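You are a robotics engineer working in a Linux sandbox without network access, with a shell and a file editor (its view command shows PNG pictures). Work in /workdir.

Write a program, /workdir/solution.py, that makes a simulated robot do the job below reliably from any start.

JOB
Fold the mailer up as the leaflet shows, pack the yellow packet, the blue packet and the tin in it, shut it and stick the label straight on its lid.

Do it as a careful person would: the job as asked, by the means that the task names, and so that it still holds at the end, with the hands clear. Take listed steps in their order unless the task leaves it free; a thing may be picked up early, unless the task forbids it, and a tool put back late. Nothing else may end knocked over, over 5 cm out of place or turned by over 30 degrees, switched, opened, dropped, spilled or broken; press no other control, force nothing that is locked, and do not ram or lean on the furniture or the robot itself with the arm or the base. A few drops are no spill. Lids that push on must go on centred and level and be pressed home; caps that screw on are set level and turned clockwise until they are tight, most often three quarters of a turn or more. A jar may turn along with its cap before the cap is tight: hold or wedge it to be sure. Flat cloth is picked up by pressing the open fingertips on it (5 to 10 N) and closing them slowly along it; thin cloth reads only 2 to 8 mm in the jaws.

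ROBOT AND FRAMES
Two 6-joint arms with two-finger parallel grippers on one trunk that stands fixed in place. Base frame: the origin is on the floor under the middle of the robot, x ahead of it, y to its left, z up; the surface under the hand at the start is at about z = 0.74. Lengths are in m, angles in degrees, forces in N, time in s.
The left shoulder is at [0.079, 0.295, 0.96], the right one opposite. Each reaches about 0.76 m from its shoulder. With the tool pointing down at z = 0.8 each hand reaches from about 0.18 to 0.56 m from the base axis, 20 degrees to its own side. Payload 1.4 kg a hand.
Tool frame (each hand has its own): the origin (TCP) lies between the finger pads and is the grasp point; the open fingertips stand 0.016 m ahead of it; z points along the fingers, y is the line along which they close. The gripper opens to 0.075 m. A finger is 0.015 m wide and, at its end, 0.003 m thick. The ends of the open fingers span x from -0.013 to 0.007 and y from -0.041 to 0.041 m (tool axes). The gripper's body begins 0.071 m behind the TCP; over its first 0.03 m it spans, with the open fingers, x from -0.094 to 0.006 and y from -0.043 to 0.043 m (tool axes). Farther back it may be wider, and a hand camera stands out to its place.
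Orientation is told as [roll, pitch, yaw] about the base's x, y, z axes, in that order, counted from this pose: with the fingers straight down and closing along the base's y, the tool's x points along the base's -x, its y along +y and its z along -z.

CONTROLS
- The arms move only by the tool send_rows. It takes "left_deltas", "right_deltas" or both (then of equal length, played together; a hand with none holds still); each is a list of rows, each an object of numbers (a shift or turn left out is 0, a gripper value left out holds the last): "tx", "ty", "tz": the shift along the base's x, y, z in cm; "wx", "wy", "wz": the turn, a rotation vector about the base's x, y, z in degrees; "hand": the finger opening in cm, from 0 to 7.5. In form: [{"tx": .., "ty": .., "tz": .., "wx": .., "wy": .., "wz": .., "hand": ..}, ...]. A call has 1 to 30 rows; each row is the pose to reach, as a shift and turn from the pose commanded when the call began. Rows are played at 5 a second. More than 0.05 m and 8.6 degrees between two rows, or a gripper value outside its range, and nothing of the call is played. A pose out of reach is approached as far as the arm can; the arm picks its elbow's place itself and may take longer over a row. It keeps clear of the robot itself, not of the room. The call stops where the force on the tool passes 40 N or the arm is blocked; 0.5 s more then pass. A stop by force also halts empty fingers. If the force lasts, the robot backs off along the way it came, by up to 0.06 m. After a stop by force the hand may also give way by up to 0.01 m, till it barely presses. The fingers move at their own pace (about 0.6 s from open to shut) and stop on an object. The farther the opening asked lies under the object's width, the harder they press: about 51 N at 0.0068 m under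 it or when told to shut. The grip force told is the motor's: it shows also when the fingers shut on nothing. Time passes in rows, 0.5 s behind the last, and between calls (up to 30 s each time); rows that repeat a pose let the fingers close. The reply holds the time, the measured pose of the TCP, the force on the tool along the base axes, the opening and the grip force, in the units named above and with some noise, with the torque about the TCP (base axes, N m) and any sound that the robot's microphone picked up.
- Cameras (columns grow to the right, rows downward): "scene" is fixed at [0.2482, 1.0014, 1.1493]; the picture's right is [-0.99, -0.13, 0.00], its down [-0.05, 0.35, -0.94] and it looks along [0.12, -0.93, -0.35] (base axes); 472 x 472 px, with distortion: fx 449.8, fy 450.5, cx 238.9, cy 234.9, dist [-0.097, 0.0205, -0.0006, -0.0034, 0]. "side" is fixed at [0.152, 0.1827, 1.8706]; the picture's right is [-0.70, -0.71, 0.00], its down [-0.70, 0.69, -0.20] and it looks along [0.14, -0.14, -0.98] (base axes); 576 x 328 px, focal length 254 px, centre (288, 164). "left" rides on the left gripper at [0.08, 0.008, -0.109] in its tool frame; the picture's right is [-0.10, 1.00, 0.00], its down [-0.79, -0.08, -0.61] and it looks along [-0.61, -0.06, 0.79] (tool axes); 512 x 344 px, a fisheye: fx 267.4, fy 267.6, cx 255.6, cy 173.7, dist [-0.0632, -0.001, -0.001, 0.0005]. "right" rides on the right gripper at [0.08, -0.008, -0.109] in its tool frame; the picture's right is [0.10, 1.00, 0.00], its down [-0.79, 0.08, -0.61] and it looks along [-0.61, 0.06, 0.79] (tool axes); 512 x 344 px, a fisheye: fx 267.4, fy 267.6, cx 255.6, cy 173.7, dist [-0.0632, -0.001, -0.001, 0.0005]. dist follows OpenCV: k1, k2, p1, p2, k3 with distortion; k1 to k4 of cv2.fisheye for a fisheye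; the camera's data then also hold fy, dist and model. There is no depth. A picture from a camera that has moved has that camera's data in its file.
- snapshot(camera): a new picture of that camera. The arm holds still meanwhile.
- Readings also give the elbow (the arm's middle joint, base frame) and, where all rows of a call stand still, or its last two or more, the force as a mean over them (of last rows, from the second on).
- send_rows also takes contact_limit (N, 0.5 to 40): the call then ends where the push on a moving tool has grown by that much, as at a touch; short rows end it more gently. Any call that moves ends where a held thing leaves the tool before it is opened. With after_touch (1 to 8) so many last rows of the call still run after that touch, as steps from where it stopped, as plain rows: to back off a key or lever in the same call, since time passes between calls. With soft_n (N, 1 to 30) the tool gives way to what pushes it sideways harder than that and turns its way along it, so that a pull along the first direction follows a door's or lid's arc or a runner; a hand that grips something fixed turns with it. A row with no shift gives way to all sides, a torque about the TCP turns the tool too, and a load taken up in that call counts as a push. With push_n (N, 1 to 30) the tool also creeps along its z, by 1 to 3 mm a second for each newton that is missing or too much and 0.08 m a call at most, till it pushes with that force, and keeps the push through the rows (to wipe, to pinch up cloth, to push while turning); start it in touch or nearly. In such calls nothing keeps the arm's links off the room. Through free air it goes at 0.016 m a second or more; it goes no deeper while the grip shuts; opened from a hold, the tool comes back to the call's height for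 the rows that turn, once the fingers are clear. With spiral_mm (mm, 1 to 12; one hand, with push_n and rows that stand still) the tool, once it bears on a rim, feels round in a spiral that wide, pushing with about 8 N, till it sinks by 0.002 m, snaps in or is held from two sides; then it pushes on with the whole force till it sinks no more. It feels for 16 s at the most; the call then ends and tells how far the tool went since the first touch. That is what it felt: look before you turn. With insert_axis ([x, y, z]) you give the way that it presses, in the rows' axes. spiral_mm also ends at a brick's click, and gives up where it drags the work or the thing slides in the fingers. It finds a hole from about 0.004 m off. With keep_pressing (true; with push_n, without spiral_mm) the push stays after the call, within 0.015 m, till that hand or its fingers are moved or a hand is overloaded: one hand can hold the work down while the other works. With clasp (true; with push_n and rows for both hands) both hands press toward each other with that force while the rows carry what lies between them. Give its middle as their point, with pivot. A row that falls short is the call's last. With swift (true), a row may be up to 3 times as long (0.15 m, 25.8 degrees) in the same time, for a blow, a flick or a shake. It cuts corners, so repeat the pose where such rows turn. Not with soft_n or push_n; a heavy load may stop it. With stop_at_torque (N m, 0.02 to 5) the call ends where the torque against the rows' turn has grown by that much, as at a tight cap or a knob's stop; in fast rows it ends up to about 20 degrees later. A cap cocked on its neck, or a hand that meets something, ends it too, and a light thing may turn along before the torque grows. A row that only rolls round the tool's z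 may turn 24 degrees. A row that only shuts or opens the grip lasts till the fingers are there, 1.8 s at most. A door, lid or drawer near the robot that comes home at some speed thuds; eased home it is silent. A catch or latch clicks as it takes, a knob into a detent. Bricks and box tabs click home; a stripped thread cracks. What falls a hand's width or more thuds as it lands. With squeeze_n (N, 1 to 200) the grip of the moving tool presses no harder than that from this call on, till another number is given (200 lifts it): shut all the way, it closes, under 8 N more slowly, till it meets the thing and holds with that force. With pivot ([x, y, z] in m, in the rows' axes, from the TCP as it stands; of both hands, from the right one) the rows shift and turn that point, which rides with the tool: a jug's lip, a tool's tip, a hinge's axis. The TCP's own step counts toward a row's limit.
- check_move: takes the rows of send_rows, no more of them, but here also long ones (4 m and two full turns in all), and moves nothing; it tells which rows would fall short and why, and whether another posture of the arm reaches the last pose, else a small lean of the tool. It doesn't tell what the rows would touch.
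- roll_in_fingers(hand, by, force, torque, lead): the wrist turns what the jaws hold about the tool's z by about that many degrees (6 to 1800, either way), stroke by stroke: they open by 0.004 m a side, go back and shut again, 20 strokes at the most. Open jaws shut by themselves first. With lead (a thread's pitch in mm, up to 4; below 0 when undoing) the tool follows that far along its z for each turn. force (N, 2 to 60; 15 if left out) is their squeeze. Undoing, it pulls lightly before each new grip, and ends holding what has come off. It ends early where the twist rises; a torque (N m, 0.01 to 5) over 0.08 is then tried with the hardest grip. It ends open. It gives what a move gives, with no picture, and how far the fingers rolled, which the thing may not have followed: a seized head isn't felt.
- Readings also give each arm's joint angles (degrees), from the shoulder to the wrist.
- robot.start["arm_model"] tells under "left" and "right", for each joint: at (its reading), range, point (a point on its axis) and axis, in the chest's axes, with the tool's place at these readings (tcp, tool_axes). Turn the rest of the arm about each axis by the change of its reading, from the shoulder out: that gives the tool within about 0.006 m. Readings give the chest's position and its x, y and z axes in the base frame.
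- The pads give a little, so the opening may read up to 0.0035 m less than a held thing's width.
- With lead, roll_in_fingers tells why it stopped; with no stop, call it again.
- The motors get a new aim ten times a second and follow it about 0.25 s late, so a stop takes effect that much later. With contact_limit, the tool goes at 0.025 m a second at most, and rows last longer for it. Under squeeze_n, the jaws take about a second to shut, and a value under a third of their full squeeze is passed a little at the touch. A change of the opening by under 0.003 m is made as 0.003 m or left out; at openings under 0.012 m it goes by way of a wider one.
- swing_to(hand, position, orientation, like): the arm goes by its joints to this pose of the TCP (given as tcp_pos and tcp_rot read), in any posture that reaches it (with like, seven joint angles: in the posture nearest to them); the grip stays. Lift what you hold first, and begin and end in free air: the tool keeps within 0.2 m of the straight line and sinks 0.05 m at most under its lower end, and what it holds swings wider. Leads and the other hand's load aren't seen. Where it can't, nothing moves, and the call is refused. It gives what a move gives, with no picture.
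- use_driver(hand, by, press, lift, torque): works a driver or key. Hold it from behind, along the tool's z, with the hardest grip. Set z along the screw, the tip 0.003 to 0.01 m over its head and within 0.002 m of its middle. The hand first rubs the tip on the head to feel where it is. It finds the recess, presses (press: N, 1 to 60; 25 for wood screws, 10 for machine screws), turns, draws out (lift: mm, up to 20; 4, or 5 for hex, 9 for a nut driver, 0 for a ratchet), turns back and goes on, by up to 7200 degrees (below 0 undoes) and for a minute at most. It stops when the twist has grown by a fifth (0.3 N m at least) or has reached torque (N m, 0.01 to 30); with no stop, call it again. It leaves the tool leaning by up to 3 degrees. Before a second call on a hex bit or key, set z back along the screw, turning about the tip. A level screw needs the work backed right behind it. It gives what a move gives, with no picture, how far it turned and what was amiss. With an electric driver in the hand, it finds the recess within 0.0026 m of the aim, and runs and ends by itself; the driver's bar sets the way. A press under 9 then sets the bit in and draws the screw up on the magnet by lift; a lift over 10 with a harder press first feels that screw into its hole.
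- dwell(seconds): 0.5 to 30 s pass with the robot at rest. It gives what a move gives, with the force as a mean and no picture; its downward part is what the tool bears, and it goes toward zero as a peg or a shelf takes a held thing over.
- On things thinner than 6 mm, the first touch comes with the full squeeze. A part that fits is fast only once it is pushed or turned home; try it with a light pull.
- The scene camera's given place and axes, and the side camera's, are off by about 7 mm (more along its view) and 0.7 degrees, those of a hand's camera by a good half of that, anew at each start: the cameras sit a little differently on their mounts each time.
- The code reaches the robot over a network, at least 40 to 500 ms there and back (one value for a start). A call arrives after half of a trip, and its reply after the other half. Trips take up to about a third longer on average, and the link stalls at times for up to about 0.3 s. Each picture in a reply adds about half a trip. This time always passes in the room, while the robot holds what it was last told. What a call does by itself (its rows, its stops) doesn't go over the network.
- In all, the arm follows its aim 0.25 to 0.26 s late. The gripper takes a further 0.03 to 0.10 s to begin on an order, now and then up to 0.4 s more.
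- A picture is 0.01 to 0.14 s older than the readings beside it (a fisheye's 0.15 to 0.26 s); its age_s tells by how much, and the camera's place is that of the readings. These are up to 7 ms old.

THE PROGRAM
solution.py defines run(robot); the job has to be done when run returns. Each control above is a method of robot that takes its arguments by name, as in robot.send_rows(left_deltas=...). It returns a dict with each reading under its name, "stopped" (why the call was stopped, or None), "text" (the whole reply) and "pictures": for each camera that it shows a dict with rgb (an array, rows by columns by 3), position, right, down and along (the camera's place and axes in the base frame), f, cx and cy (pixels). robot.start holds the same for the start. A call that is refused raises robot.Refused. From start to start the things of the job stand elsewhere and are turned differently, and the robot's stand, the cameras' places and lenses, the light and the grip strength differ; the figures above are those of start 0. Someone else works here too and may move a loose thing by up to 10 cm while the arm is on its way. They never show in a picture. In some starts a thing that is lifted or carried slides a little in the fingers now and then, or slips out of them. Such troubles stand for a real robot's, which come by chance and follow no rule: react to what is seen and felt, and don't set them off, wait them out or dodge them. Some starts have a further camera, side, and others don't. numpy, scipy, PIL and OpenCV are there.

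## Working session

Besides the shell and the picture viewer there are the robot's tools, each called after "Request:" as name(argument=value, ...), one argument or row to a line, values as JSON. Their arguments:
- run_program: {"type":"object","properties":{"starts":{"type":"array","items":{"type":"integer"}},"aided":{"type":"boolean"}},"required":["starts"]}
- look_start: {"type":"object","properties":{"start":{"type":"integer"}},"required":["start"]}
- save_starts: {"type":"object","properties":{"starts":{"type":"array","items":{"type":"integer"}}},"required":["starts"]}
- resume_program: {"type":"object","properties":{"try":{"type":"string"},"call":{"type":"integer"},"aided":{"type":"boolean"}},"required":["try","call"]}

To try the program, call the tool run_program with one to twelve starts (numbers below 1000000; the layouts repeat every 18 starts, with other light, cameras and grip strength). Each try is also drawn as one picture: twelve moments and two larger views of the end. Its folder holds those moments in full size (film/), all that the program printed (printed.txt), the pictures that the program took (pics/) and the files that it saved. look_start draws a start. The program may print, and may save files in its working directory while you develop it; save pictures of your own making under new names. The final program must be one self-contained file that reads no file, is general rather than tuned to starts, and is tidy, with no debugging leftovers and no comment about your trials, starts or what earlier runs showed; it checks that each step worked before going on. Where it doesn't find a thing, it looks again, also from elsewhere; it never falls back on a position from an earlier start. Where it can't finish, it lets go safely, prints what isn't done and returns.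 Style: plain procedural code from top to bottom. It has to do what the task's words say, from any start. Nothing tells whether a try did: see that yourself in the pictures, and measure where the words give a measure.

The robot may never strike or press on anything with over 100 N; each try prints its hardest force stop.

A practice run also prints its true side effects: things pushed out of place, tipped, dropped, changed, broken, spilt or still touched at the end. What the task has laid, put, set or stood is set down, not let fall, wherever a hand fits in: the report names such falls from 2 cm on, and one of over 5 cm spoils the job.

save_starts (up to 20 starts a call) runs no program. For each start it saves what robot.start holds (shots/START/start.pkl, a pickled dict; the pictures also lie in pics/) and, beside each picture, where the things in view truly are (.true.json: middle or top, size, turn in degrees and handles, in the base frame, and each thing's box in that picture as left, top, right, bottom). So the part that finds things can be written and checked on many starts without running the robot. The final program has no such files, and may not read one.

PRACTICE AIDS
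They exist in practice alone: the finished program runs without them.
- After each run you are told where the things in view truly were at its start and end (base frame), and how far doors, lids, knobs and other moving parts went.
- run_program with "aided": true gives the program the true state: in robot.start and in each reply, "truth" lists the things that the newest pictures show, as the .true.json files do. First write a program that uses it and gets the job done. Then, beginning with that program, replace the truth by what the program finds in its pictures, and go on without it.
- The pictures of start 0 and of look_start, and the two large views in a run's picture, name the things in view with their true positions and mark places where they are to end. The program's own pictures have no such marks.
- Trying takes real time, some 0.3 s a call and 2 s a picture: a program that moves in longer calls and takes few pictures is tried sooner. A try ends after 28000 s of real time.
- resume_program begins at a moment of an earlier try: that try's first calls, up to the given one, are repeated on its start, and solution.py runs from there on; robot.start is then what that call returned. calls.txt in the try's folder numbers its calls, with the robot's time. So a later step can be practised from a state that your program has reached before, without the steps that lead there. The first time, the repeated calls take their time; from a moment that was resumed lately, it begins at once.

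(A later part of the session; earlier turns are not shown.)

View /workdir/tmp/ends_099.png

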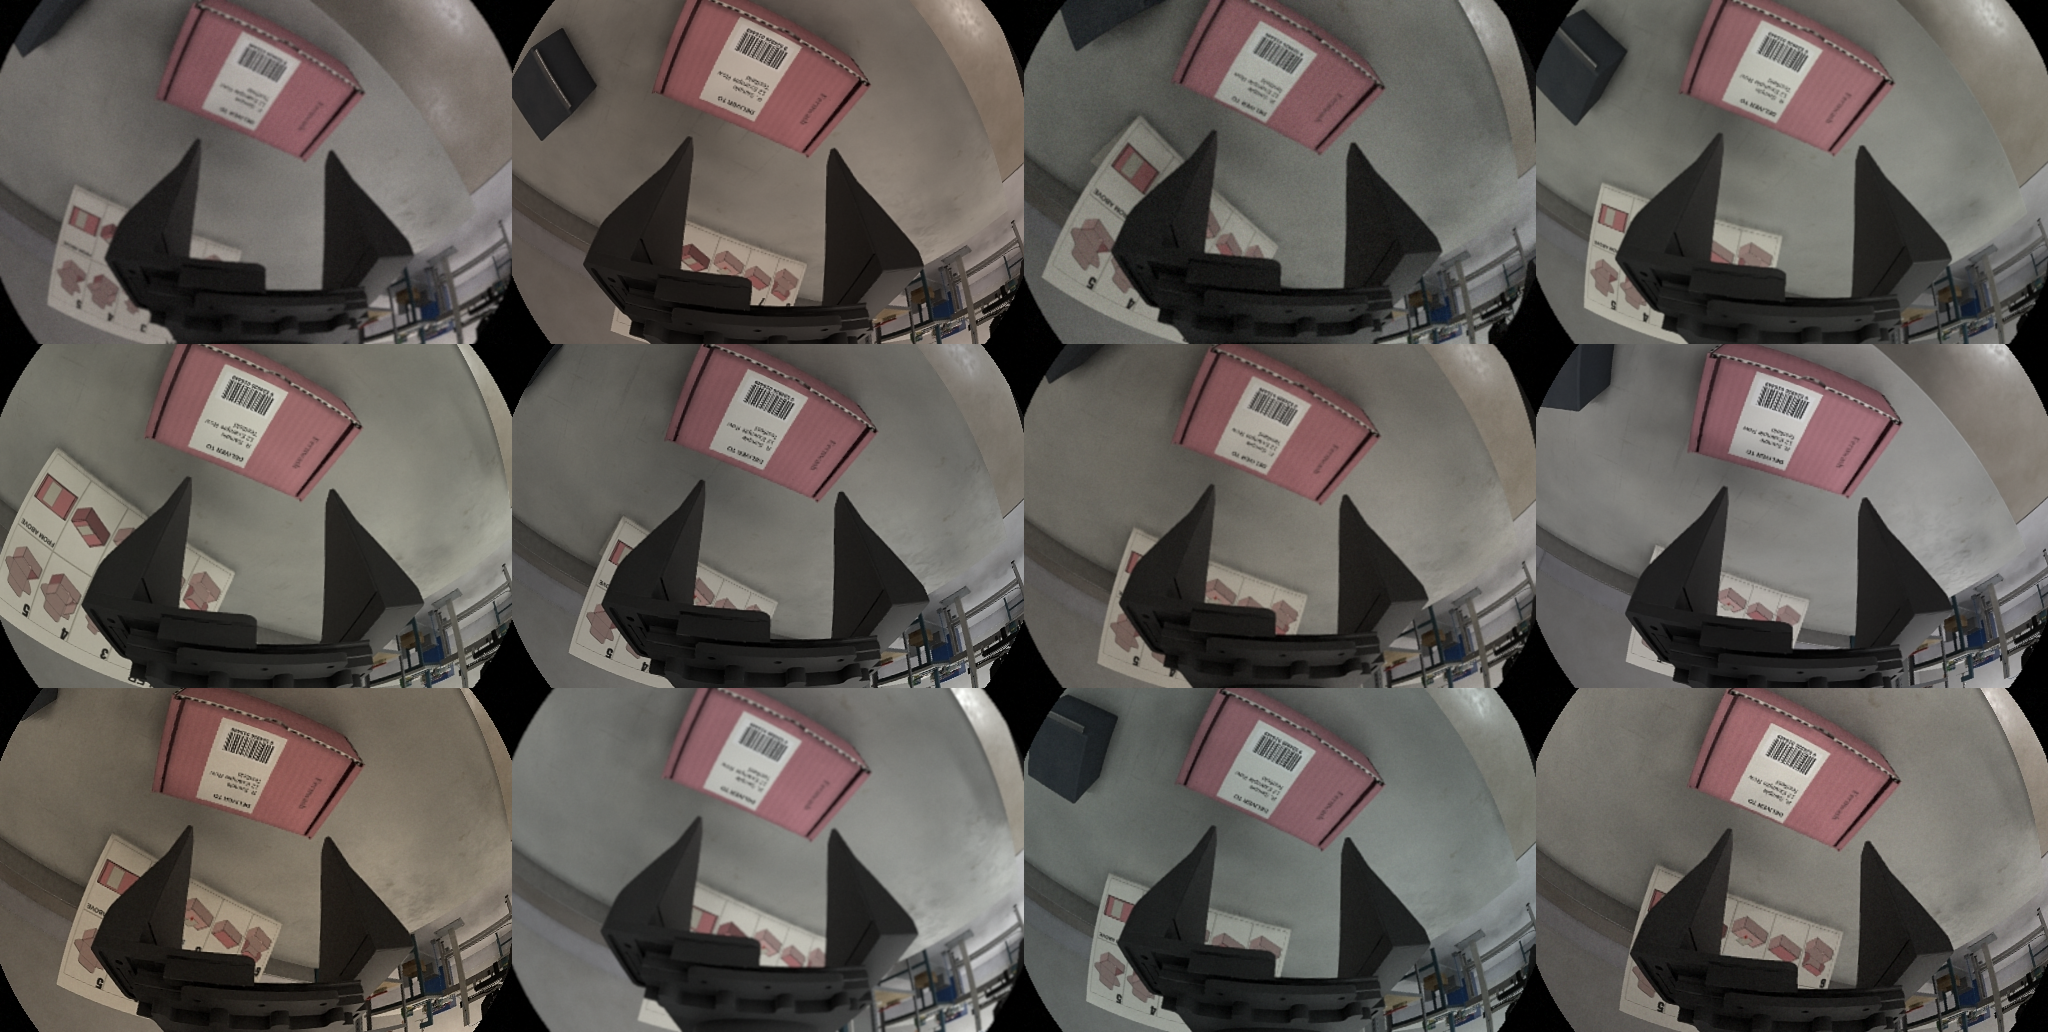

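View /workdir/runs/099_start326/film.png

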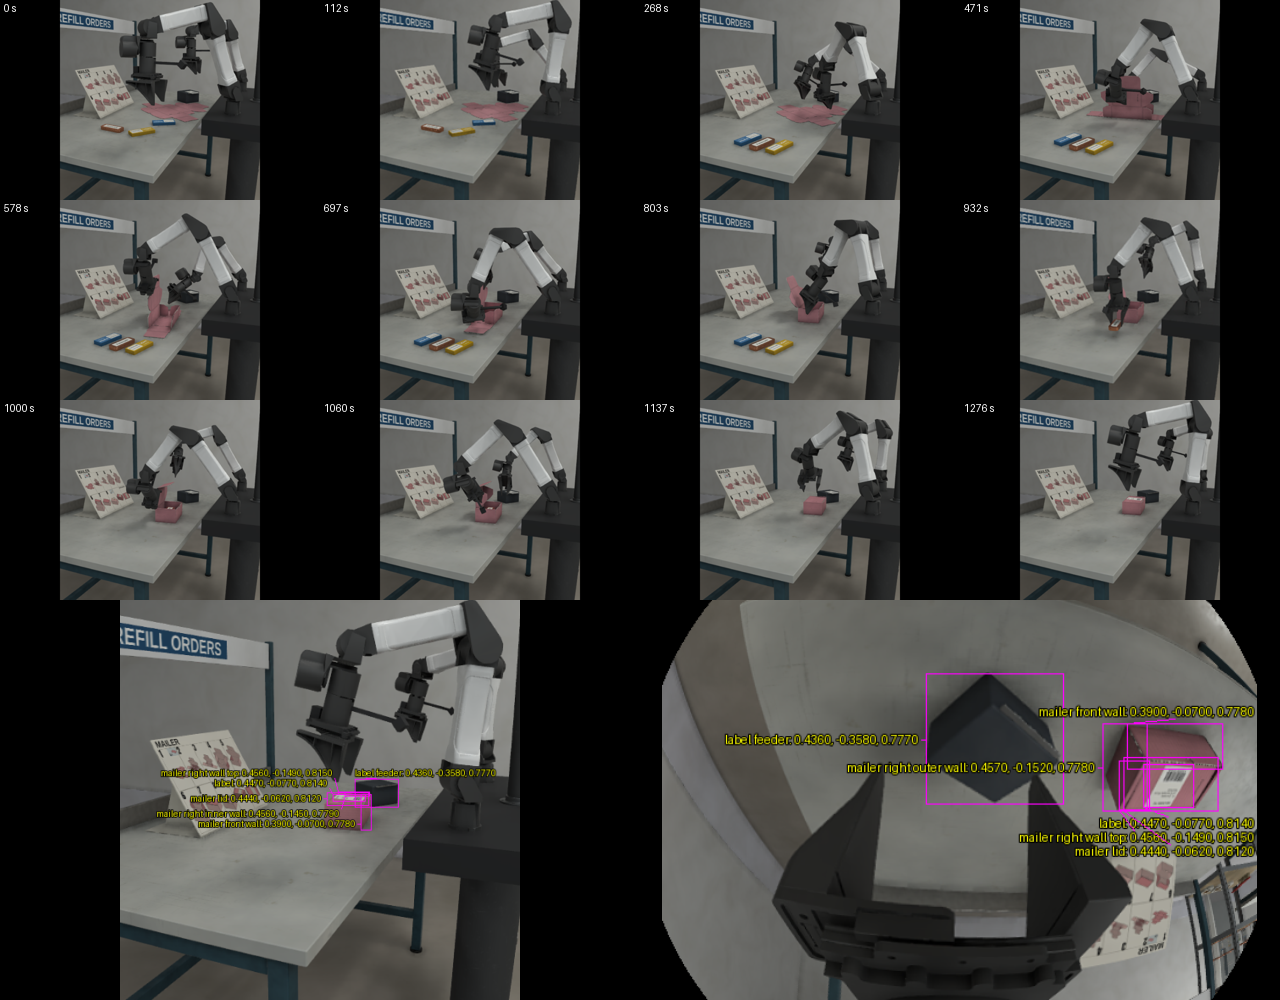

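Request:
run_program(
  starts=[332,333,334,335,336,337,350,351,352,353,354,355],
  aided=false,
)

```text
start 332: the program ran to its end; ended at 1186 s after 626 calls; force stops 0; side effects: none; picture: runs/100_start332/film.png
truly, at the start (base frame, m): mailer middle [0.429, 0.017, 0.741], turned -66.0 degrees; packet middle [0.655, 0.414, 0.748], turned -53.0 degrees; mailer inside top [0.433, 0.019, 0.743], turned -66.0 degrees; packet middle [0.39, 0.353, 0.748], turned 107.0 degrees; tin middle [0.636, 0.297, 0.748], turned -7.0 degrees; label middle [0.315, -0.349, 0.815], turned -78.0 degrees; label feeder middle [0.352, -0.341, 0.777], turned -78.0 degrees; mailer right front ear middle [0.392, -0.121, 0.741], turned to -0.0 degrees (shut 90.0, open 0.0); mailer right inner wall middle [0.512, -0.172, 0.741], turned to 0.0 degrees (shut 90.0, open 0.0); mailer right wall top middle [0.496, -0.136, 0.741], turned to 0.0 degrees (shut 90.0, open 0.0); mailer left inner wall middle [0.346, 0.206, 0.741], turned to 0.0 degrees (shut 90.0, open 0.0); mailer right outer wall middle [0.48, -0.1, 0.741], turned to -0.0 degrees (shut 90.0, open 0.0); mailer left wall top middle [0.362, 0.17, 0.741], turned to 0.0 degrees (shut 90.0, open 0.0); mailer front wall middle [0.347, -0.019, 0.741], turned to -0.0 degrees (shut 90.0, open 0.0)
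truly, at the end (base frame, m): mailer middle [0.45, -0.049, 0.741], turned -73.0 degrees; packet middle [0.445, -0.046, 0.751], turned -70.0 degrees; mailer inside top [0.454, -0.048, 0.743], turned -73.0 degrees; packet middle [0.444, -0.048, 0.767], turned -70.0 degrees; tin middle [0.442, -0.048, 0.783], turned -71.0 degrees; label middle [0.454, -0.063, 0.814], turned -74.0 degrees; label feeder middle [0.352, -0.341, 0.777], turned -78.0 degrees; mailer right wall top middle [0.475, -0.133, 0.815], turned to 88.5 degrees (shut 90.0, open 0.0); mailer right front ear middle [0.446, -0.142, 0.777], turned to 89.5 degrees (shut 90.0, open 0.0); mailer right outer wall middle [0.476, -0.136, 0.778], turned to 89.6 degrees (shut 90.0, open 0.0); mailer right inner wall middle [0.474, -0.13, 0.779], turned to 90.9 degrees (shut 90.0, open 0.0); mailer right lid wing middle [0.474, -0.122, 0.785], turned to 97.1 degrees (shut 90.0, open 0.0); mailer right back ear middle [0.503, -0.125, 0.776], turned to 89.5 degrees (shut 90.0, open 0.0); mailer front wall middle [0.398, -0.065, 0.778], turned to 89.3 degrees (shut 90.0, open 0.0); mailer tuck flap middle [0.401, -0.064, 0.777], turned to 88.2 degrees (shut 90.0, open 0.0); mailer lid middle [0.45, -0.049, 0.812], turned to 91.5 degrees (shut 90.0, open 0.0)
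truly, parts that move: mailer right front ear turns from 90 (shut) to 0 (open) degrees: -0 at the start, -9.9 to 166.2 on the way, 89.5 at the end; mailer right inner wall turns from 90 (shut) to 0 (open) degrees: 0 at the start, 0 to 111.3 on the way, 90.9 at the end; mailer right wall top turns from 90 (shut) to 0 (open) degrees: 0 at the start, 0 to 90.2 on the way, 88.5 at the end; mailer left inner wall turns from 90 (shut) to 0 (open) degrees: 0 at the start, 0 to 112.4 on the way, 91 at the end; mailer right outer wall turns from 90 (shut) to 0 (open) degrees: -0 at the start, -0.1 to 90.4 on the way, 89.6 at the end; mailer left wall top turns from 90 (shut) to 0 (open) degrees: 0 at the start, 0 to 99 on the way, 88.4 at the end; mailer front wall turns from 90 (shut) to 0 (open) degrees: -0 at the start, -0 to 140 on the way, 89.3 at the end; mailer left outer wall turns from 90 (shut) to 0 (open) degrees: -0 at the start, -0.1 to 90.4 on the way, 89.6 at the end
The mailer is folded, packed, shut and labelled.

start 333: the program ran to its end; ended at 1337 s after 653 calls; force stops 0; side effects: none; picture: runs/100_start333/film.png
truly, at the start (base frame, m): mailer middle [0.433, 0.127, 0.741], turned 149.0 degrees; packet middle [0.364, 0.468, 0.748], turned 77.0 degrees; mailer inside top [0.431, 0.124, 0.743], turned 149.0 degrees; packet middle [0.576, 0.329, 0.748], turned 157.0 degrees; tin middle [0.524, 0.554, 0.748], turned 32.0 degrees; label middle [0.373, -0.199, 0.815], turned -118.0 degrees; mailer right lid wing middle [0.25, 0.029, 0.741], turned to -0.0 degrees (shut 90.0, open 0.0); mailer lid middle [0.341, -0.027, 0.741], turned to -0.0 degrees (shut 90.0, open 0.0); mailer tuck flap middle [0.297, -0.1, 0.741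], turned to -0.0 degrees (shut 90.0, open 0.0); mailer right back ear middle [0.291, 0.108, 0.741], turned to -0.0 degrees (shut 90.0, open 0.0); mailer back wall middle [0.386, 0.05, 0.741], turned to -0.0 degrees (shut 90.0, open 0.0); mailer right front ear middle [0.383, 0.261, 0.741], turned to -0.0 degrees (shut 90.0, open 0.0); mailer right inner wall middle [0.256, 0.234, 0.741], turned to -0.0 degrees (shut 90.0, open 0.0); mailer right wall top middle [0.289, 0.213, 0.741], turned to -0.0 degrees (shut 90.0, open 0.0); mailer right outer wall middle [0.324, 0.193, 0.741], turned to -0.0 degrees (shut 90.0, open 0.0); mailer left lid wing middle [0.432, -0.081, 0.741], turned to 0.0 degrees (shut 90.0, open 0.0)
truly, at the end (base frame, m): mailer middle [0.425, -0.002, 0.741], turned -83.0 degrees; packet middle [0.419, -0.002, 0.751], turned -82.0 degrees; packet middle [0.422, -0.001, 0.767], turned 97.0 degrees; tin middle [0.42, 0.001, 0.783], turned -83.0 degrees; label middle [0.427, -0.017, 0.814], turned -84.0 degrees; label feeder middle [0.406, -0.217, 0.777], turned -118.0 degrees; mailer left wall top middle [0.415, 0.085, 0.815], turned to 89.0 degrees (shut 90.0, open 0.0); mailer left front ear middle [0.385, 0.081, 0.777], turned to 89.5 degrees (shut 90.0, open 0.0); mailer left outer wall middle [0.415, 0.088, 0.778], turned to 89.6 degrees (shut 90.0, open 0.0); mailer right wall top middle [0.436, -0.089, 0.815], turned to 88.7 degrees (shut 90.0, open 0.0); mailer left inner wall middle [0.415, 0.081, 0.779], turned to 90.5 degrees (shut 90.0, open 0.0); mailer right front ear middle [0.405, -0.093, 0.777], turned to 89.5 degrees (shut 90.0, open 0.0); mailer left lid wing middle [0.418, 0.074, 0.785], turned to 95.2 degrees (shut 90.0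, open 0.0); mailer left back ear middle [0.444, 0.088, 0.776], turned to 89.5 degrees (shut 90.0, open 0.0); mailer right outer wall middle [0.436, -0.093, 0.778], turned to 89.6 degrees (shut 90.0, open 0.0); mailer right inner wall middle [0.435, -0.086, 0.779], turned to 90.8 degrees (shut 90.0, open 0.0)
truly, parts that move: mailer right lid wing turns from 90 (shut) to 0 (open) degrees: -0 at the start, -0 to 170.3 on the way, 98 at the end; mailer lid turns from 90 (shut) to 0 (open) degrees: -0 at the start, -52.6 to 91.5 on the way, 91.5 at the end; mailer tuck flap turns from 90 (shut) to 0 (open) degrees: -0 at the start, -0.1 to 136.3 on the way, 88.2 at the end; mailer right back ear turns from 90 (shut) to 0 (open) degrees: -0 at the start, -8.4 to 163.3 on the way, 89.5 at the end; mailer back wall turns from 90 (shut) to 0 (open) degrees: -0 at the start, -0 to 140.3 on the way, 91 at the end; mailer right front ear turns from 90 (shut) to 0 (open) degrees: -0 at the start, -9.8 to 165.7 on the way, 89.5 at the end; mailer right inner wall turns from 90 (shut) to 0 (open) degrees: -0 at the start, -0 to 109.5 on the way, 90.8 at the end; mailer right wall top turns from 90 (shut) to 0 (open) degrees: -0 at the start, -0 to 91.8 on the way, 88.7 at the end
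The mailer is folded, packed, shut and labelled.

start 334: the program ran to its end; ended at 1073 s after 605 calls; force stops 0; side effects: none; picture: runs/100_start334/film.png
truly, at the start (base frame, m): mailer middle [0.318, 0.043, 0.741], turned -89.0 degrees; packet middle [0.545, 0.334, 0.748], turned -162.0 degrees; mailer inside top [0.322, 0.043, 0.743], turned -89.0 degrees; packet middle [0.43, 0.455, 0.748], turned -149.0 degrees; tin middle [0.568, 0.236, 0.748], turned 177.0 degrees; label middle [0.268, -0.288, 0.815], turned -102.0 degrees; mailer left inner wall middle [0.315, 0.249, 0.741], turned to 0.0 degrees (shut 90.0, open 0.0); mailer right front ear middle [0.23, -0.07, 0.741], turned to -0.0 degrees (shut 90.0, open 0.0); mailer left wall top middle [0.315, 0.21, 0.741], turned to 0.0 degrees (shut 90.0, open 0.0); mailer front wall middle [0.228, 0.041, 0.741], turned to -0.0 degrees (shut 90.0, open 0.0); mailer right outer wall middle [0.32, -0.085, 0.741], turned to -0.0 degrees (shut 90.0, open 0.0); mailer left outer wall middle [0.316, 0.17, 0.741], turned to -0.0 degrees (shut 90.0, open 0.0); mailer right wall top middle [0.32, -0.125, 0.741], turned to 0.0 degrees (shut 90.0, open 0.0); mailer left back ear middle [0.405, 0.156, 0.741], turned to 0.0 degrees (shut 90.0, open 0.0); mailer right inner wall middle [0.321, -0.164, 0.741], turned to 0.0 degrees (shut 90.0, open 0.0); mailer right back ear middle [0.409, -0.067, 0.741], turned to 0.0 degrees (shut 90.0, open 0.0)
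truly, at the end (base frame, m): mailer middle [0.427, -0.074, 0.741], turned -83.0 degrees; packet middle [0.424, -0.072, 0.767], turned 97.0 degrees; tin middle [0.42, -0.072, 0.783], turned 97.0 degrees; label middle [0.423, -0.09, 0.814], turned -84.0 degrees; label feeder middle [0.305, -0.296, 0.777], turned -102.0 degrees; mailer right wall top middle [0.437, -0.161, 0.815], turned to 89.7 degrees (shut 90.0, open 0.0); mailer right front ear middle [0.407, -0.165, 0.777], turned to 89.5 degrees (shut 90.0, open 0.0); mailer right outer wall middle [0.438, -0.164, 0.778], turned to 89.6 degrees (shut 90.0, open 0.0); mailer right inner wall middle [0.437, -0.157, 0.779], turned to 89.7 degrees (shut 90.0, open 0.0); mailer front wall middle [0.373, -0.08, 0.778], turned to 89.3 degrees (shut 90.0, open 0.0); mailer tuck flap middle [0.376, -0.08, 0.777], turned to 88.2 degrees (shut 90.0, open 0.0); mailer lid middle [0.427, -0.074, 0.812], turned to 91.5 degrees (shut 90.0, open 0.0)
truly, parts that move: mailer left inner wall turns from 90 (shut) to 0 (open) degrees: 0 at the start, 0 to 113.3 on the way, 90.4 at the end; mailer right front ear turns from 90 (shut) to 0 (open) degrees: -0 at the start, -13.8 to 165.8 on the way, 89.5 at the end; mailer left wall top turns from 90 (shut) to 0 (open) degrees: 0 at the start, -0.1 to 99.3 on the way, 89 at the end; mailer front wall turns from 90 (shut) to 0 (open) degrees: -0 at the start, -0 to 142.5 on the way, 89.3 at the end; mailer right outer wall turns from 90 (shut) to 0 (open) degrees: -0 at the start, -0.2 to 90.4 on the way, 89.6 at the end; mailer left outer wall turns from 90 (shut) to 0 (open) degrees: -0 at the start, -0.2 to 90.4 on the way, 89.6 at the end; mailer right wall top turns from 90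 (shut) to 0 (open) degrees: 0 at the start, 0 to 97.4 on the way, 89.7 at the end; mailer left back ear turns from 90 (shut) to 0 (open) degrees: 0 at the start, -8.5 to 164.4 on the way, 89.5 at the end
The mailer is folded, packed, shut and labelled.

start 335: the program ran to its end; ended at 1146 s after 674 calls; force stops 0; side effects: none; picture: runs/100_start335/film.png
truly, at the start (base frame, m): mailer middle [0.533, -0.013, 0.741], turned 61.0 degrees; packet middle [0.494, 0.351, 0.748], turned 68.0 degrees; mailer inside top [0.53, -0.011, 0.743], turned 61.0 degrees; packet middle [0.715, 0.333, 0.748], turned 73.0 degrees; tin middle [0.676, 0.487, 0.748], turned 86.0 degrees; label middle [0.467, -0.322, 0.815], turned -115.0 degrees; label feeder middle [0.502, -0.339, 0.777], turned -115.0 degrees; mailer left inner wall middle [0.433, -0.193, 0.741], turned to 0.0 degrees (shut 90.0, open 0.0); mailer left wall top middle [0.452, -0.159, 0.741], turned to 0.0 degrees (shut 90.0, open 0.0); mailer left outer wall middle [0.471, -0.124, 0.741], turned to -0.0 degrees (shut 90.0, open 0.0); mailer left back ear middle [0.401, -0.067, 0.741], turned to 0.0 degrees (shut 90.0, open 0.0); mailer left front ear middle [0.557, -0.154, 0.741], turned to -0.0 degrees (shut 90.0, open 0.0)
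truly, at the end (base frame, m): mailer middle [0.43, -0.066, 0.741], turned -82.0 degrees; packet middle [0.427, -0.068, 0.751], turned -80.0 degrees; mailer inside top [0.433, -0.066, 0.743], turned -82.0 degrees; packet middle [0.426, -0.067, 0.767], turned -82.0 degrees; tin middle [0.424, -0.066, 0.783], turned -81.0 degrees; label middle [0.451, -0.074, 0.815], turned -82.0 degrees; label feeder middle [0.502, -0.339, 0.777], turned -115.0 degrees; mailer right wall top middle [0.441, -0.153, 0.815], turned to 88.5 degrees (shut 90.0, open 0.0); mailer right front ear middle [0.411, -0.157, 0.777], turned to 89.5 degrees (shut 90.0, open 0.0); mailer right outer wall middle [0.442, -0.156, 0.778], turned to 89.6 degrees (shut 90.0, open 0.0); mailer right inner wall middle [0.441, -0.149, 0.779], turned to 91.0 degrees (shut 90.0, open 0.0); mailer right lid wing middle [0.442, -0.141, 0.785], turned to 97.1 degrees (shut 90.0, open 0.0); mailer right back ear middle [0.47, -0.149, 0.776], turned to 89.5 degrees (shut 90.0, open 0.0); mailer front wall middle [0.376, -0.073, 0.778], turned to 89.3 degrees (shut 90.0, open 0.0); mailer lid middle [0.43, -0.066, 0.812], turned to 91.5 degrees (shut 90.0, open 0.0); mailer tuck flap middle [0.379, -0.073, 0.777], turned to 88.2 degrees (shut 90.0, open 0.0)
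truly, parts that move: mailer left inner wall turns from 90 (shut) to 0 (open) degrees: 0 at the start, 0 to 111.9 on the way, 91.1 at the end; mailer left wall top turns from 90 (shut) to 0 (open) degrees: 0 at the start, 0 to 99.1 on the way, 88.4 at the end; mailer left outer wall turns from 90 (shut) to 0 (open) degrees: -0 at the start, -0.4 to 90.4 on the way, 89.6 at the end; mailer left back ear turns from 90 (shut) to 0 (open) degrees: 0 at the start, -7 to 165.4 on the way, 89.5 at the end; mailer left front ear turns from 90 (shut) to 0 (open) degrees: -0 at the start, -9.3 to 166.2 on the way, 89.5 at the end; mailer right lid wing turns from 90 (shut) to 0 (open) degrees: 0 at the start, 0 to 169.9 on the way, 97.1 at the end; mailer tuck flap turns from 90 (shut) to 0 (open) degrees: -0 at the start, -0 to 139.1 on the way, 88.2 at the end; mailer lid turns from 90 (shut) to 0 (open) degrees: -0 at the start, -48.8 to 91.5 on the way, 91.5 at the end
Stopped because the label does not lie straight on the lid. Not done: the label.

start 336: the program ran to its end; ended at 1056 s after 619 calls; force stops 0; side effects: none; picture: runs/100_start336/film.png
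truly, at the start (base frame, m): mailer middle [0.479, 0.087, 0.741], turned 94.0 degrees; packet middle [0.342, 0.298, 0.748], turned 53.0 degrees; mailer inside top [0.475, 0.087, 0.743], turned 94.0 degrees; packet middle [0.609, 0.45, 0.748], turned -10.0 degrees; tin middle [0.614, 0.371, 0.748], turned -1.0 degrees; label middle [0.418, -0.37, 0.815], turned -119.0 degrees; mailer left lid wing middle [0.308, -0.031, 0.741], turned to 0.0 degrees (shut 90.0, open 0.0); mailer lid middle [0.3, 0.075, 0.741], turned to -0.0 degrees (shut 90.0, open 0.0); mailer left back ear middle [0.398, -0.03, 0.741], turned to 0.0 degrees (shut 90.0, open 0.0); mailer tuck flap middle [0.215, 0.07, 0.741], turned to -0.0 degrees (shut 90.0, open 0.0); mailer right inner wall middle [0.466, 0.293, 0.741], turned to 0.0 degrees (shut 90.0, open 0.0); mailer right back ear middle [0.383, 0.192, 0.741], turned to 0.0 degrees (shut 90.0, open 0.0); mailer right wall top middle [0.468, 0.254, 0.741], turned to 0.0 degrees (shut 90.0, open 0.0); mailer right lid wing middle [0.294, 0.182, 0.741], turned to 0.0 degrees (shut 90.0, open 0.0); mailer back wall middle [0.389, 0.081, 0.741], turned to -0.0 degrees (shut 90.0, open 0.0); mailer right outer wall middle [0.471, 0.214, 0.741], turned to -0.0 degrees (shut 90.0, open 0.0)
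truly, at the end (base frame, m): mailer middle [0.45, -0.066, 0.741], turned -84.0 degrees; packet middle [0.448, -0.059, 0.751], turned -85.0 degrees; mailer inside top [0.454, -0.065, 0.743], turned -84.0 degrees; packet middle [0.446, -0.064, 0.767], turned -84.0 degrees; tin middle [0.446, -0.062, 0.783], turned -84.0 degrees; label middle [0.452, -0.08, 0.814], turned -84.0 degrees; label feeder middle [0.451, -0.389, 0.777], turned -119.0 degrees; mailer right wall top middle [0.459, -0.153, 0.815], turned to 89.0 degrees (shut 90.0, open 0.0); mailer right front ear middle [0.429, -0.156, 0.777], turned to 89.5 degrees (shut 90.0, open 0.0); mailer right outer wall middle [0.459, -0.156, 0.778], turned to 89.6 degrees (shut 90.0, open 0.0); mailer right inner wall middle [0.458, -0.149, 0.779], turned to 90.4 degrees (shut 90.0, open 0.0); mailer right lid wing middle [0.46, -0.141, 0.785], turned to 96.7 degrees (shut 90.0, open 0.0); mailer front wall middle [0.396, -0.071, 0.778], turned to 89.3 degrees (shut 90.0, open 0.0); mailer tuck flap middle [0.399, -0.071, 0.777], turned to 88.2 degrees (shut 90.0, open 0.0); mailer lid middle [0.45, -0.066, 0.812], turned to 91.5 degrees (shut 90.0, open 0.0)
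truly, parts that move: mailer left lid wing turns from 90 (shut) to 0 (open) degrees: 0 at the start, -0.7 to 161.4 on the way, 92.3 at the end; mailer lid turns from 90 (shut) to 0 (open) degrees: -0 at the start, -50.9 to 91.5 on the way, 91.5 at the end; mailer left back ear turns from 90 (shut) to 0 (open) degrees: 0 at the start, -7.7 to 162.2 on the way, 89.5 at the end; mailer tuck flap turns from 90 (shut) to 0 (open) degrees: -0 at the start, -0.2 to 137.8 on the way, 88.2 at the end; mailer right inner wall turns from 90 (shut) to 0 (open) degrees: 0 at the start, 0 to 111.3 on the way, 90.4 at the end; mailer right back ear turns from 90 (shut) to 0 (open) degrees: 0 at the start, -7.7 to 164.4 on the way, 89.5 at the end; mailer right wall top turns from 90 (shut) to 0 (open) degrees: 0 at the start, 0 to 95.3 on the way, 89 at the end; mailer right lid wing turns from 90 (shut) to 0 (open) degrees: 0 at the start, 0 to 169.4 on the way, 96.7 at the end
The mailer is folded, packed, shut and labelled.

start 337: the program ran to its end; ended at 1057 s after 620 calls; force stops 1, the hardest at 40 N; side effects: none; picture: runs/100_start337/film.png
truly, at the start (base frame, m): mailer middle [0.481, 0.046, 0.741], turned -42.0 degrees; packet middle [0.34, 0.412, 0.748], turned 53.0 degrees; mailer inside top [0.484, 0.049, 0.743], turned -42.0 degrees; packet middle [0.449, 0.465, 0.748], turned -72.0 degrees; tin middle [0.644, 0.401, 0.748], turned -127.0 degrees; label middle [0.399, -0.279, 0.815], turned -112.0 degrees; mailer left inner wall middle [0.329, 0.186, 0.741], turned to 0.0 degrees (shut 90.0, open 0.0); mailer left front ear middle [0.339, 0.056, 0.741], turned to -0.0 degrees (shut 90.0, open 0.0); mailer left wall top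 middle [0.358, 0.159, 0.741], turned to 0.0 degrees (shut 90.0, open 0.0); mailer front wall middle [0.42, -0.02, 0.741], turned to 0.0 degrees (shut 90.0, open 0.0); mailer left outer wall middle [0.387, 0.132, 0.741], turned to -0.0 degrees (shut 90.0, open 0.0); mailer left back ear middle [0.459, 0.187, 0.741], turned to 0.0 degrees (shut 90.0, open 0.0); mailer left lid wing middle [0.523, 0.25, 0.741], turned to 0.0 degrees (shut 90.0, open 0.0); mailer right front ear middle [0.503, -0.095, 0.741], turned to -0.0 degrees (shut 90.0, open 0.0); mailer back wall middle [0.542, 0.113, 0.741], turned to -0.0 degrees (shut 90.0, open 0.0); label feeder middle [0.435, -0.293, 0.777], turned -112.0 degrees
truly, at the end (base frame, m): mailer middle [0.444, -0.057, 0.741], turned -83.0 degrees; packet middle [0.44, -0.055, 0.751], turned -82.0 degrees; packet middle [0.441, -0.058, 0.767], turned 98.0 degrees; tin middle [0.438, -0.053, 0.783], turned 99.0 degrees; label middle [0.447, -0.072, 0.814], turned -83.0 degrees; label feeder middle [0.435, -0.293, 0.777], turned -112.0 degrees; mailer right wall top middle [0.454, -0.144, 0.815], turned to 89.0 degrees (shut 90.0, open 0.0); mailer right front ear middle [0.423, -0.147, 0.777], turned to 89.5 degrees (shut 90.0, open 0.0); mailer right outer wall middle [0.454, -0.147, 0.778], turned to 89.6 degrees (shut 90.0, open 0.0); mailer right inner wall middle [0.453, -0.14, 0.779], turned to 90.5 degrees (shut 90.0, open 0.0); mailer right lid wing middle [0.455, -0.134, 0.785], turned to 92.3 degrees (shut 90.0, open 0.0); mailer right back ear middle [0.483, -0.14, 0.776], turned to 89.5 degrees (shut 90.0, open 0.0); mailer front wall middle [0.39, -0.063, 0.778], turned to 89.3 degrees (shut 90.0, open 0.0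); mailer tuck flap middle [0.393, -0.063, 0.777], turned to 88.2 degrees (shut 90.0, open 0.0); mailer lid middle [0.444, -0.057, 0.812], turned to 91.5 degrees (shut 90.0, open 0.0); mailer left wall top middle [0.434, 0.03, 0.815], turned to 88.7 degrees (shut 90.0, open 0.0)
truly, parts that move: mailer left inner wall turns from 90 (shut) to 0 (open) degrees: 0 at the start, 0 to 111.1 on the way, 90.7 at the end; mailer left front ear turns from 90 (shut) to 0 (open) degrees: -0 at the start, -7.9 to 165.9 on the way, 89.5 at the end; mailer left wall top turns from 90 (shut) to 0 (open) degrees: 0 at the start, 0 to 98.2 on the way, 88.7 at the end; mailer front wall turns from 90 (shut) to 0 (open) degrees: 0 at the start, 0 to 140.1 on the way, 89.3 at the end; mailer left outer wall turns from 90 (shut) to 0 (open) degrees: -0 at the start, -0.1 to 90.4 on the way, 89.6 at the end; mailer left back ear turns from 90 (shut) to 0 (open) degrees: 0 at the start, -8.2 to 163.6 on the way, 89.5 at the end; mailer left lid wing turns from 90 (shut) to 0 (open) degrees: 0 at the start, -0.7 to 165.7 on the way, 92.9 at the end; mailer right front ear turns from 90 (shut) to 0 (open) degrees: -0 at the start, -7.9 to 166.4 on the way, 89.5 at the end
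The mailer is folded, packed, shut and labelled.

start 350: the program ran to its end; ended at 1282 s after 652 calls; force stops 0; side effects: none; picture: runs/100_start350/film.png
truly, at the start (base frame, m): mailer middle [0.429, 0.017, 0.741], turned -66.0 degrees; packet middle [0.655, 0.414, 0.748], turned -53.0 degrees; mailer inside top [0.433, 0.019, 0.743], turned -66.0 degrees; packet middle [0.39, 0.353, 0.748], turned 107.0 degrees; tin middle [0.636, 0.297, 0.748], turned -7.0 degrees; label middle [0.315, -0.349, 0.815], turned -78.0 degrees; label feeder middle [0.352, -0.341, 0.777], turned -78.0 degrees; mailer right front ear middle [0.392, -0.121, 0.741], turned to -0.0 degrees (shut 90.0, open 0.0); mailer right inner wall middle [0.512, -0.172, 0.741], turned to 0.0 degrees (shut 90.0, open 0.0); mailer right wall top middle [0.496, -0.136, 0.741], turned to 0.0 degrees (shut 90.0, open 0.0); mailer right outer wall middle [0.48, -0.1, 0.741], turned to -0.0 degrees (shut 90.0, open 0.0); mailer left inner wall middle [0.346, 0.206, 0.741], turned to 0.0 degrees (shut 90.0, open 0.0); mailer front wall middle [0.347, -0.019, 0.741], turned to -0.0 degrees (shut 90.0, open 0.0)
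truly, at the end (base frame, m): mailer middle [0.448, -0.047, 0.741], turned -73.0 degrees; packet middle [0.447, -0.046, 0.751], turned -72.0 degrees; mailer inside top [0.452, -0.046, 0.743], turned -73.0 degrees; packet middle [0.446, -0.048, 0.767], turned -72.0 degrees; tin middle [0.444, -0.047, 0.783], turned -73.0 degrees; label middle [0.452, -0.059, 0.814], turned -73.0 degrees; label feeder middle [0.352, -0.341, 0.777], turned -78.0 degrees; mailer right wall top middle [0.474, -0.131, 0.815], turned to 88.8 degrees (shut 90.0, open 0.0); mailer right front ear middle [0.445, -0.14, 0.777], turned to 89.5 degrees (shut 90.0, open 0.0); mailer right outer wall middle [0.475, -0.134, 0.778], turned to 89.6 degrees (shut 90.0, open 0.0); mailer right inner wall middle [0.473, -0.127, 0.779], turned to 90.6 degrees (shut 90.0, open 0.0); mailer right lid wing middle [0.473, -0.12, 0.785], turned to 95.2 degrees (shut 90.0, open 0.0); mailer right back ear middle [0.502, -0.122, 0.776], turned to 89.5 degrees (shut 90.0, open 0.0); mailer front wall middle [0.396, -0.063, 0.778], turned to 89.3 degrees (shut 90.0, open 0.0); mailer tuck flap middle [0.399, -0.062, 0.777], turned to 88.2 degrees (shut 90.0, open 0.0); mailer lid middle [0.448, -0.047, 0.812], turned to 91.5 degrees (shut 90.0, open 0.0)
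truly, parts that move: mailer right front ear turns from 90 (shut) to 0 (open) degrees: -0 at the start, -10 to 166.2 on the way, 89.5 at the end; mailer right inner wall turns from 90 (shut) to 0 (open) degrees: 0 at the start, 0 to 109.4 on the way, 90.6 at the end; mailer right wall top turns from 90 (shut) to 0 (open) degrees: 0 at the start, 0 to 91.5 on the way, 88.8 at the end; mailer right outer wall turns from 90 (shut) to 0 (open) degrees: -0 at the start, -0.1 to 90.4 on the way, 89.6 at the end; mailer left inner wall turns from 90 (shut) to 0 (open) degrees: 0 at the start, 0 to 108.4 on the way, 90.9 at the end; mailer front wall turns from 90 (shut) to 0 (open) degrees: -0 at the start, -0 to 140.7 on the way, 89.3 at the end; mailer left wall top turns from 90 (shut) to 0 (open) degrees: 0 at the start, 0 to 99.1 on the way, 88.5 at the end; mailer left outer wall turns from 90 (shut) to 0 (open) degrees: -0 at the start, -0.1 to 90.4 on the way, 89.6 at the end
The mailer is folded, packed, shut and labelled.

start 351: the program ran to its end; ended at 1032 s after 653 calls; force stops 1, the hardest at 40 N; side effects: none; picture: runs/100_start351/film.png
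truly, at the start (base frame, m): mailer middle [0.433, 0.127, 0.741], turned 149.0 degrees; packet middle [0.364, 0.468, 0.748], turned 77.0 degrees; mailer inside top [0.431, 0.124, 0.743], turned 149.0 degrees; packet middle [0.577, 0.328, 0.748], turned 157.0 degrees; tin middle [0.524, 0.553, 0.748], turned 32.0 degrees; label middle [0.372, -0.199, 0.815], turned -118.0 degrees; mailer right front ear middle [0.383, 0.261, 0.741], turned to -0.0 degrees (shut 90.0, open 0.0); mailer right wall top middle [0.289, 0.213, 0.741], turned to -0.0 degrees (shut 90.0, open 0.0); mailer right inner wall middle [0.256, 0.233, 0.741], turned to -0.0 degrees (shut 90.0, open 0.0); mailer right outer wall middle [0.324, 0.193, 0.741], turned to -0.0 degrees (shut 90.0, open 0.0); label feeder middle [0.406, -0.217, 0.777], turned -118.0 degrees; mailer front wall middle [0.479, 0.204, 0.741], turned to -0.0 degrees (shut 90.0, open 0.0); mailer right back ear middle [0.292, 0.108, 0.741], turned to -0.0 degrees (shut 90.0, open 0.0); mailer tuck flap middle [0.297, -0.1, 0.741], turned to -0.0 degrees (shut 90.0, open 0.0); mailer back wall middle [0.386, 0.049, 0.741], turned to -0.0 degrees (shut 90.0, open 0.0); mailer right lid wing middle [0.25, 0.029, 0.741], turned to -0.0 degrees (shut 90.0, open 0.0)
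truly, at the end (base frame, m): mailer middle [0.42, -0.002, 0.741], turned -85.0 degrees; packet middle [0.421, 0.005, 0.751], turned -85.0 degrees; mailer inside top [0.424, -0.001, 0.743], turned -85.0 degrees; packet middle [0.424, 0.003, 0.767], turned 94.0 degrees; tin middle [0.422, 0.004, 0.783], turned -88.0 degrees; label middle [0.421, -0.017, 0.814], turned -86.0 degrees; label feeder middle [0.406, -0.217, 0.777], turned -118.0 degrees; mailer left wall top middle [0.412, 0.085, 0.815], turned to 89.0 degrees (shut 90.0, open 0.0); mailer left front ear middle [0.382, 0.083, 0.777], turned to 89.5 degrees (shut 90.0, open 0.0); mailer left outer wall middle [0.412, 0.089, 0.778], turned to 89.6 degrees (shut 90.0, open 0.0); mailer right wall top middle [0.429, -0.089, 0.815], turned to 88.9 degrees (shut 90.0, open 0.0); mailer left inner wall middle [0.413, 0.082, 0.779], turned to 90.4 degrees (shut 90.0, open 0.0); mailer left lid wing middle [0.415, 0.075, 0.785], turned to 95.6 degrees (shut 90.0, open 0.0); mailer right front ear middle [0.398, -0.092, 0.777], turned to 89.5 degrees (shut 90.0, open 0.0); mailer left back ear middle [0.441, 0.088, 0.776], turned to 89.5 degrees (shut 90.0, open 0.0); mailer right outer wall middle [0.429, -0.092, 0.778], turned to 89.6 degrees (shut 90.0, open 0.0)
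truly, parts that move: mailer right front ear turns from 90 (shut) to 0 (open) degrees: -0 at the start, -10.1 to 166.1 on the way, 89.5 at the end; mailer right wall top turns from 90 (shut) to 0 (open) degrees: -0 at the start, -0 to 92.6 on the way, 88.9 at the end; mailer right inner wall turns from 90 (shut) to 0 (open) degrees: -0 at the start, -0 to 112 on the way, 90.5 at the end; mailer right outer wall turns from 90 (shut) to 0 (open) degrees: -0 at the start, -0.2 to 90.4 on the way, 89.6 at the end; mailer front wall turns from 90 (shut) to 0 (open) degrees: -0 at the start, -0 to 140.5 on the way, 89.3 at the end; mailer right back ear turns from 90 (shut) to 0 (open) degrees: -0 at the start, -8.2 to 164.8 on the way, 89.5 at the end; mailer tuck flap turns from 90 (shut) to 0 (open) degrees: -0 at the start, -0.1 to 140.5 on the way, 88.2 at the end; mailer back wall turns from 90 (shut) to 0 (open) degrees: -0 at the start, -0.1 to 140.2 on the way, 91 at the end
The mailer is folded, packed, shut and labelled.

start 352: the program ran to its end; ended at 1175 s after 620 calls; force stops 0; side effects: none; picture: runs/100_start352/film.png
truly, at the start (base frame, m): mailer middle [0.318, 0.043, 0.741], turned -89.0 degrees; packet middle [0.545, 0.334, 0.748], turned -162.0 degrees; mailer inside top [0.322, 0.043, 0.743], turned -89.0 degrees; packet middle [0.43, 0.455, 0.748], turned -149.0 degrees; tin middle [0.568, 0.236, 0.748], turned 177.0 degrees; label middle [0.268, -0.288, 0.815], turned -102.0 degrees; mailer front wall middle [0.228, 0.041, 0.741], turned to -0.0 degrees (shut 90.0, open 0.0); mailer right front ear middle [0.23, -0.07, 0.741], turned to -0.0 degrees (shut 90.0, open 0.0); mailer right outer wall middle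 [0.32, -0.085, 0.741], turned to -0.0 degrees (shut 90.0, open 0.0); mailer left inner wall middle [0.315, 0.249, 0.741], turned to 0.0 degrees (shut 90.0, open 0.0); mailer right wall top middle [0.32, -0.125, 0.741], turned to 0.0 degrees (shut 90.0, open 0.0); mailer right back ear middle [0.409, -0.067, 0.741], turned to 0.0 degrees (shut 90.0, open 0.0); mailer back wall middle [0.408, 0.044, 0.741], turned to -0.0 degrees (shut 90.0, open 0.0); mailer left wall top middle [0.315, 0.21, 0.741], turned to 0.0 degrees (shut 90.0, open 0.0); mailer right inner wall middle [0.321, -0.164, 0.741], turned to 0.0 degrees (shut 90.0, open 0.0); mailer left front ear middle [0.227, 0.153, 0.741], turned to -0.0 degrees (shut 90.0, open 0.0)
truly, at the end (base frame, m): mailer middle [0.425, -0.076, 0.741], turned -85.0 degrees; packet middle [0.423, -0.076, 0.751], turned 96.0 degrees; packet middle [0.423, -0.074, 0.767], turned 95.0 degrees; tin middle [0.424, -0.072, 0.783], turned 96.0 degrees; label middle [0.428, -0.091, 0.814], turned -86.0 degrees; label feeder middle [0.305, -0.296, 0.777], turned -102.0 degrees; mailer right wall top middle [0.432, -0.163, 0.815], turned to 89.1 degrees (shut 90.0, open 0.0); mailer right front ear middle [0.402, -0.166, 0.777], turned to 89.5 degrees (shut 90.0, open 0.0); mailer right outer wall middle [0.432, -0.167, 0.778], turned to 89.6 degrees (shut 90.0, open 0.0); mailer right inner wall middle [0.432, -0.16, 0.779], turned to 90.3 degrees (shut 90.0, open 0.0); mailer right lid wing middle [0.433, -0.152, 0.785], turned to 95.7 degrees (shut 90.0, open 0.0); mailer front wall middle [0.371, -0.081, 0.778], turned to 89.3 degrees (shut 90.0, open 0.0); mailer tuck flap middle [0.374, -0.08, 0.777], turned to 88.2 degrees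 (shut 90.0, open 0.0); mailer lid middle [0.425, -0.076, 0.812], turned to 91.5 degrees (shut 90.0, open 0.0)
truly, parts that move: mailer front wall turns from 90 (shut) to 0 (open) degrees: -0 at the start, -0 to 142.1 on the way, 89.3 at the end; mailer right front ear turns from 90 (shut) to 0 (open) degrees: -0 at the start, -14.1 to 165.8 on the way, 89.5 at the end; mailer right outer wall turns from 90 (shut) to 0 (open) degrees: -0 at the start, -0.1 to 90.4 on the way, 89.6 at the end; mailer left inner wall turns from 90 (shut) to 0 (open) degrees: 0 at the start, 0 to 107.7 on the way, 91.5 at the end; mailer right wall top turns from 90 (shut) to 0 (open) degrees: 0 at the start, 0 to 95.6 on the way, 89.1 at the end; mailer right back ear turns from 90 (shut) to 0 (open) degrees: 0 at the start, -9.3 to 162.5 on the way, 89.5 at the end; mailer back wall turns from 90 (shut) to 0 (open) degrees: -0 at the start, -0.1 to 140.7 on the way, 91 at the end; mailer left wall top turns from 90 (shut) to 0 (open) degrees: 0 at the start, 0 to 99.1 on the way, 88 at the end
The mailer is folded, packed, shut and labelled.

start 353: the program ran to its end; ended at 1297 s after 666 calls; force stops 0; side effects: none; picture: runs/100_start353/film.png
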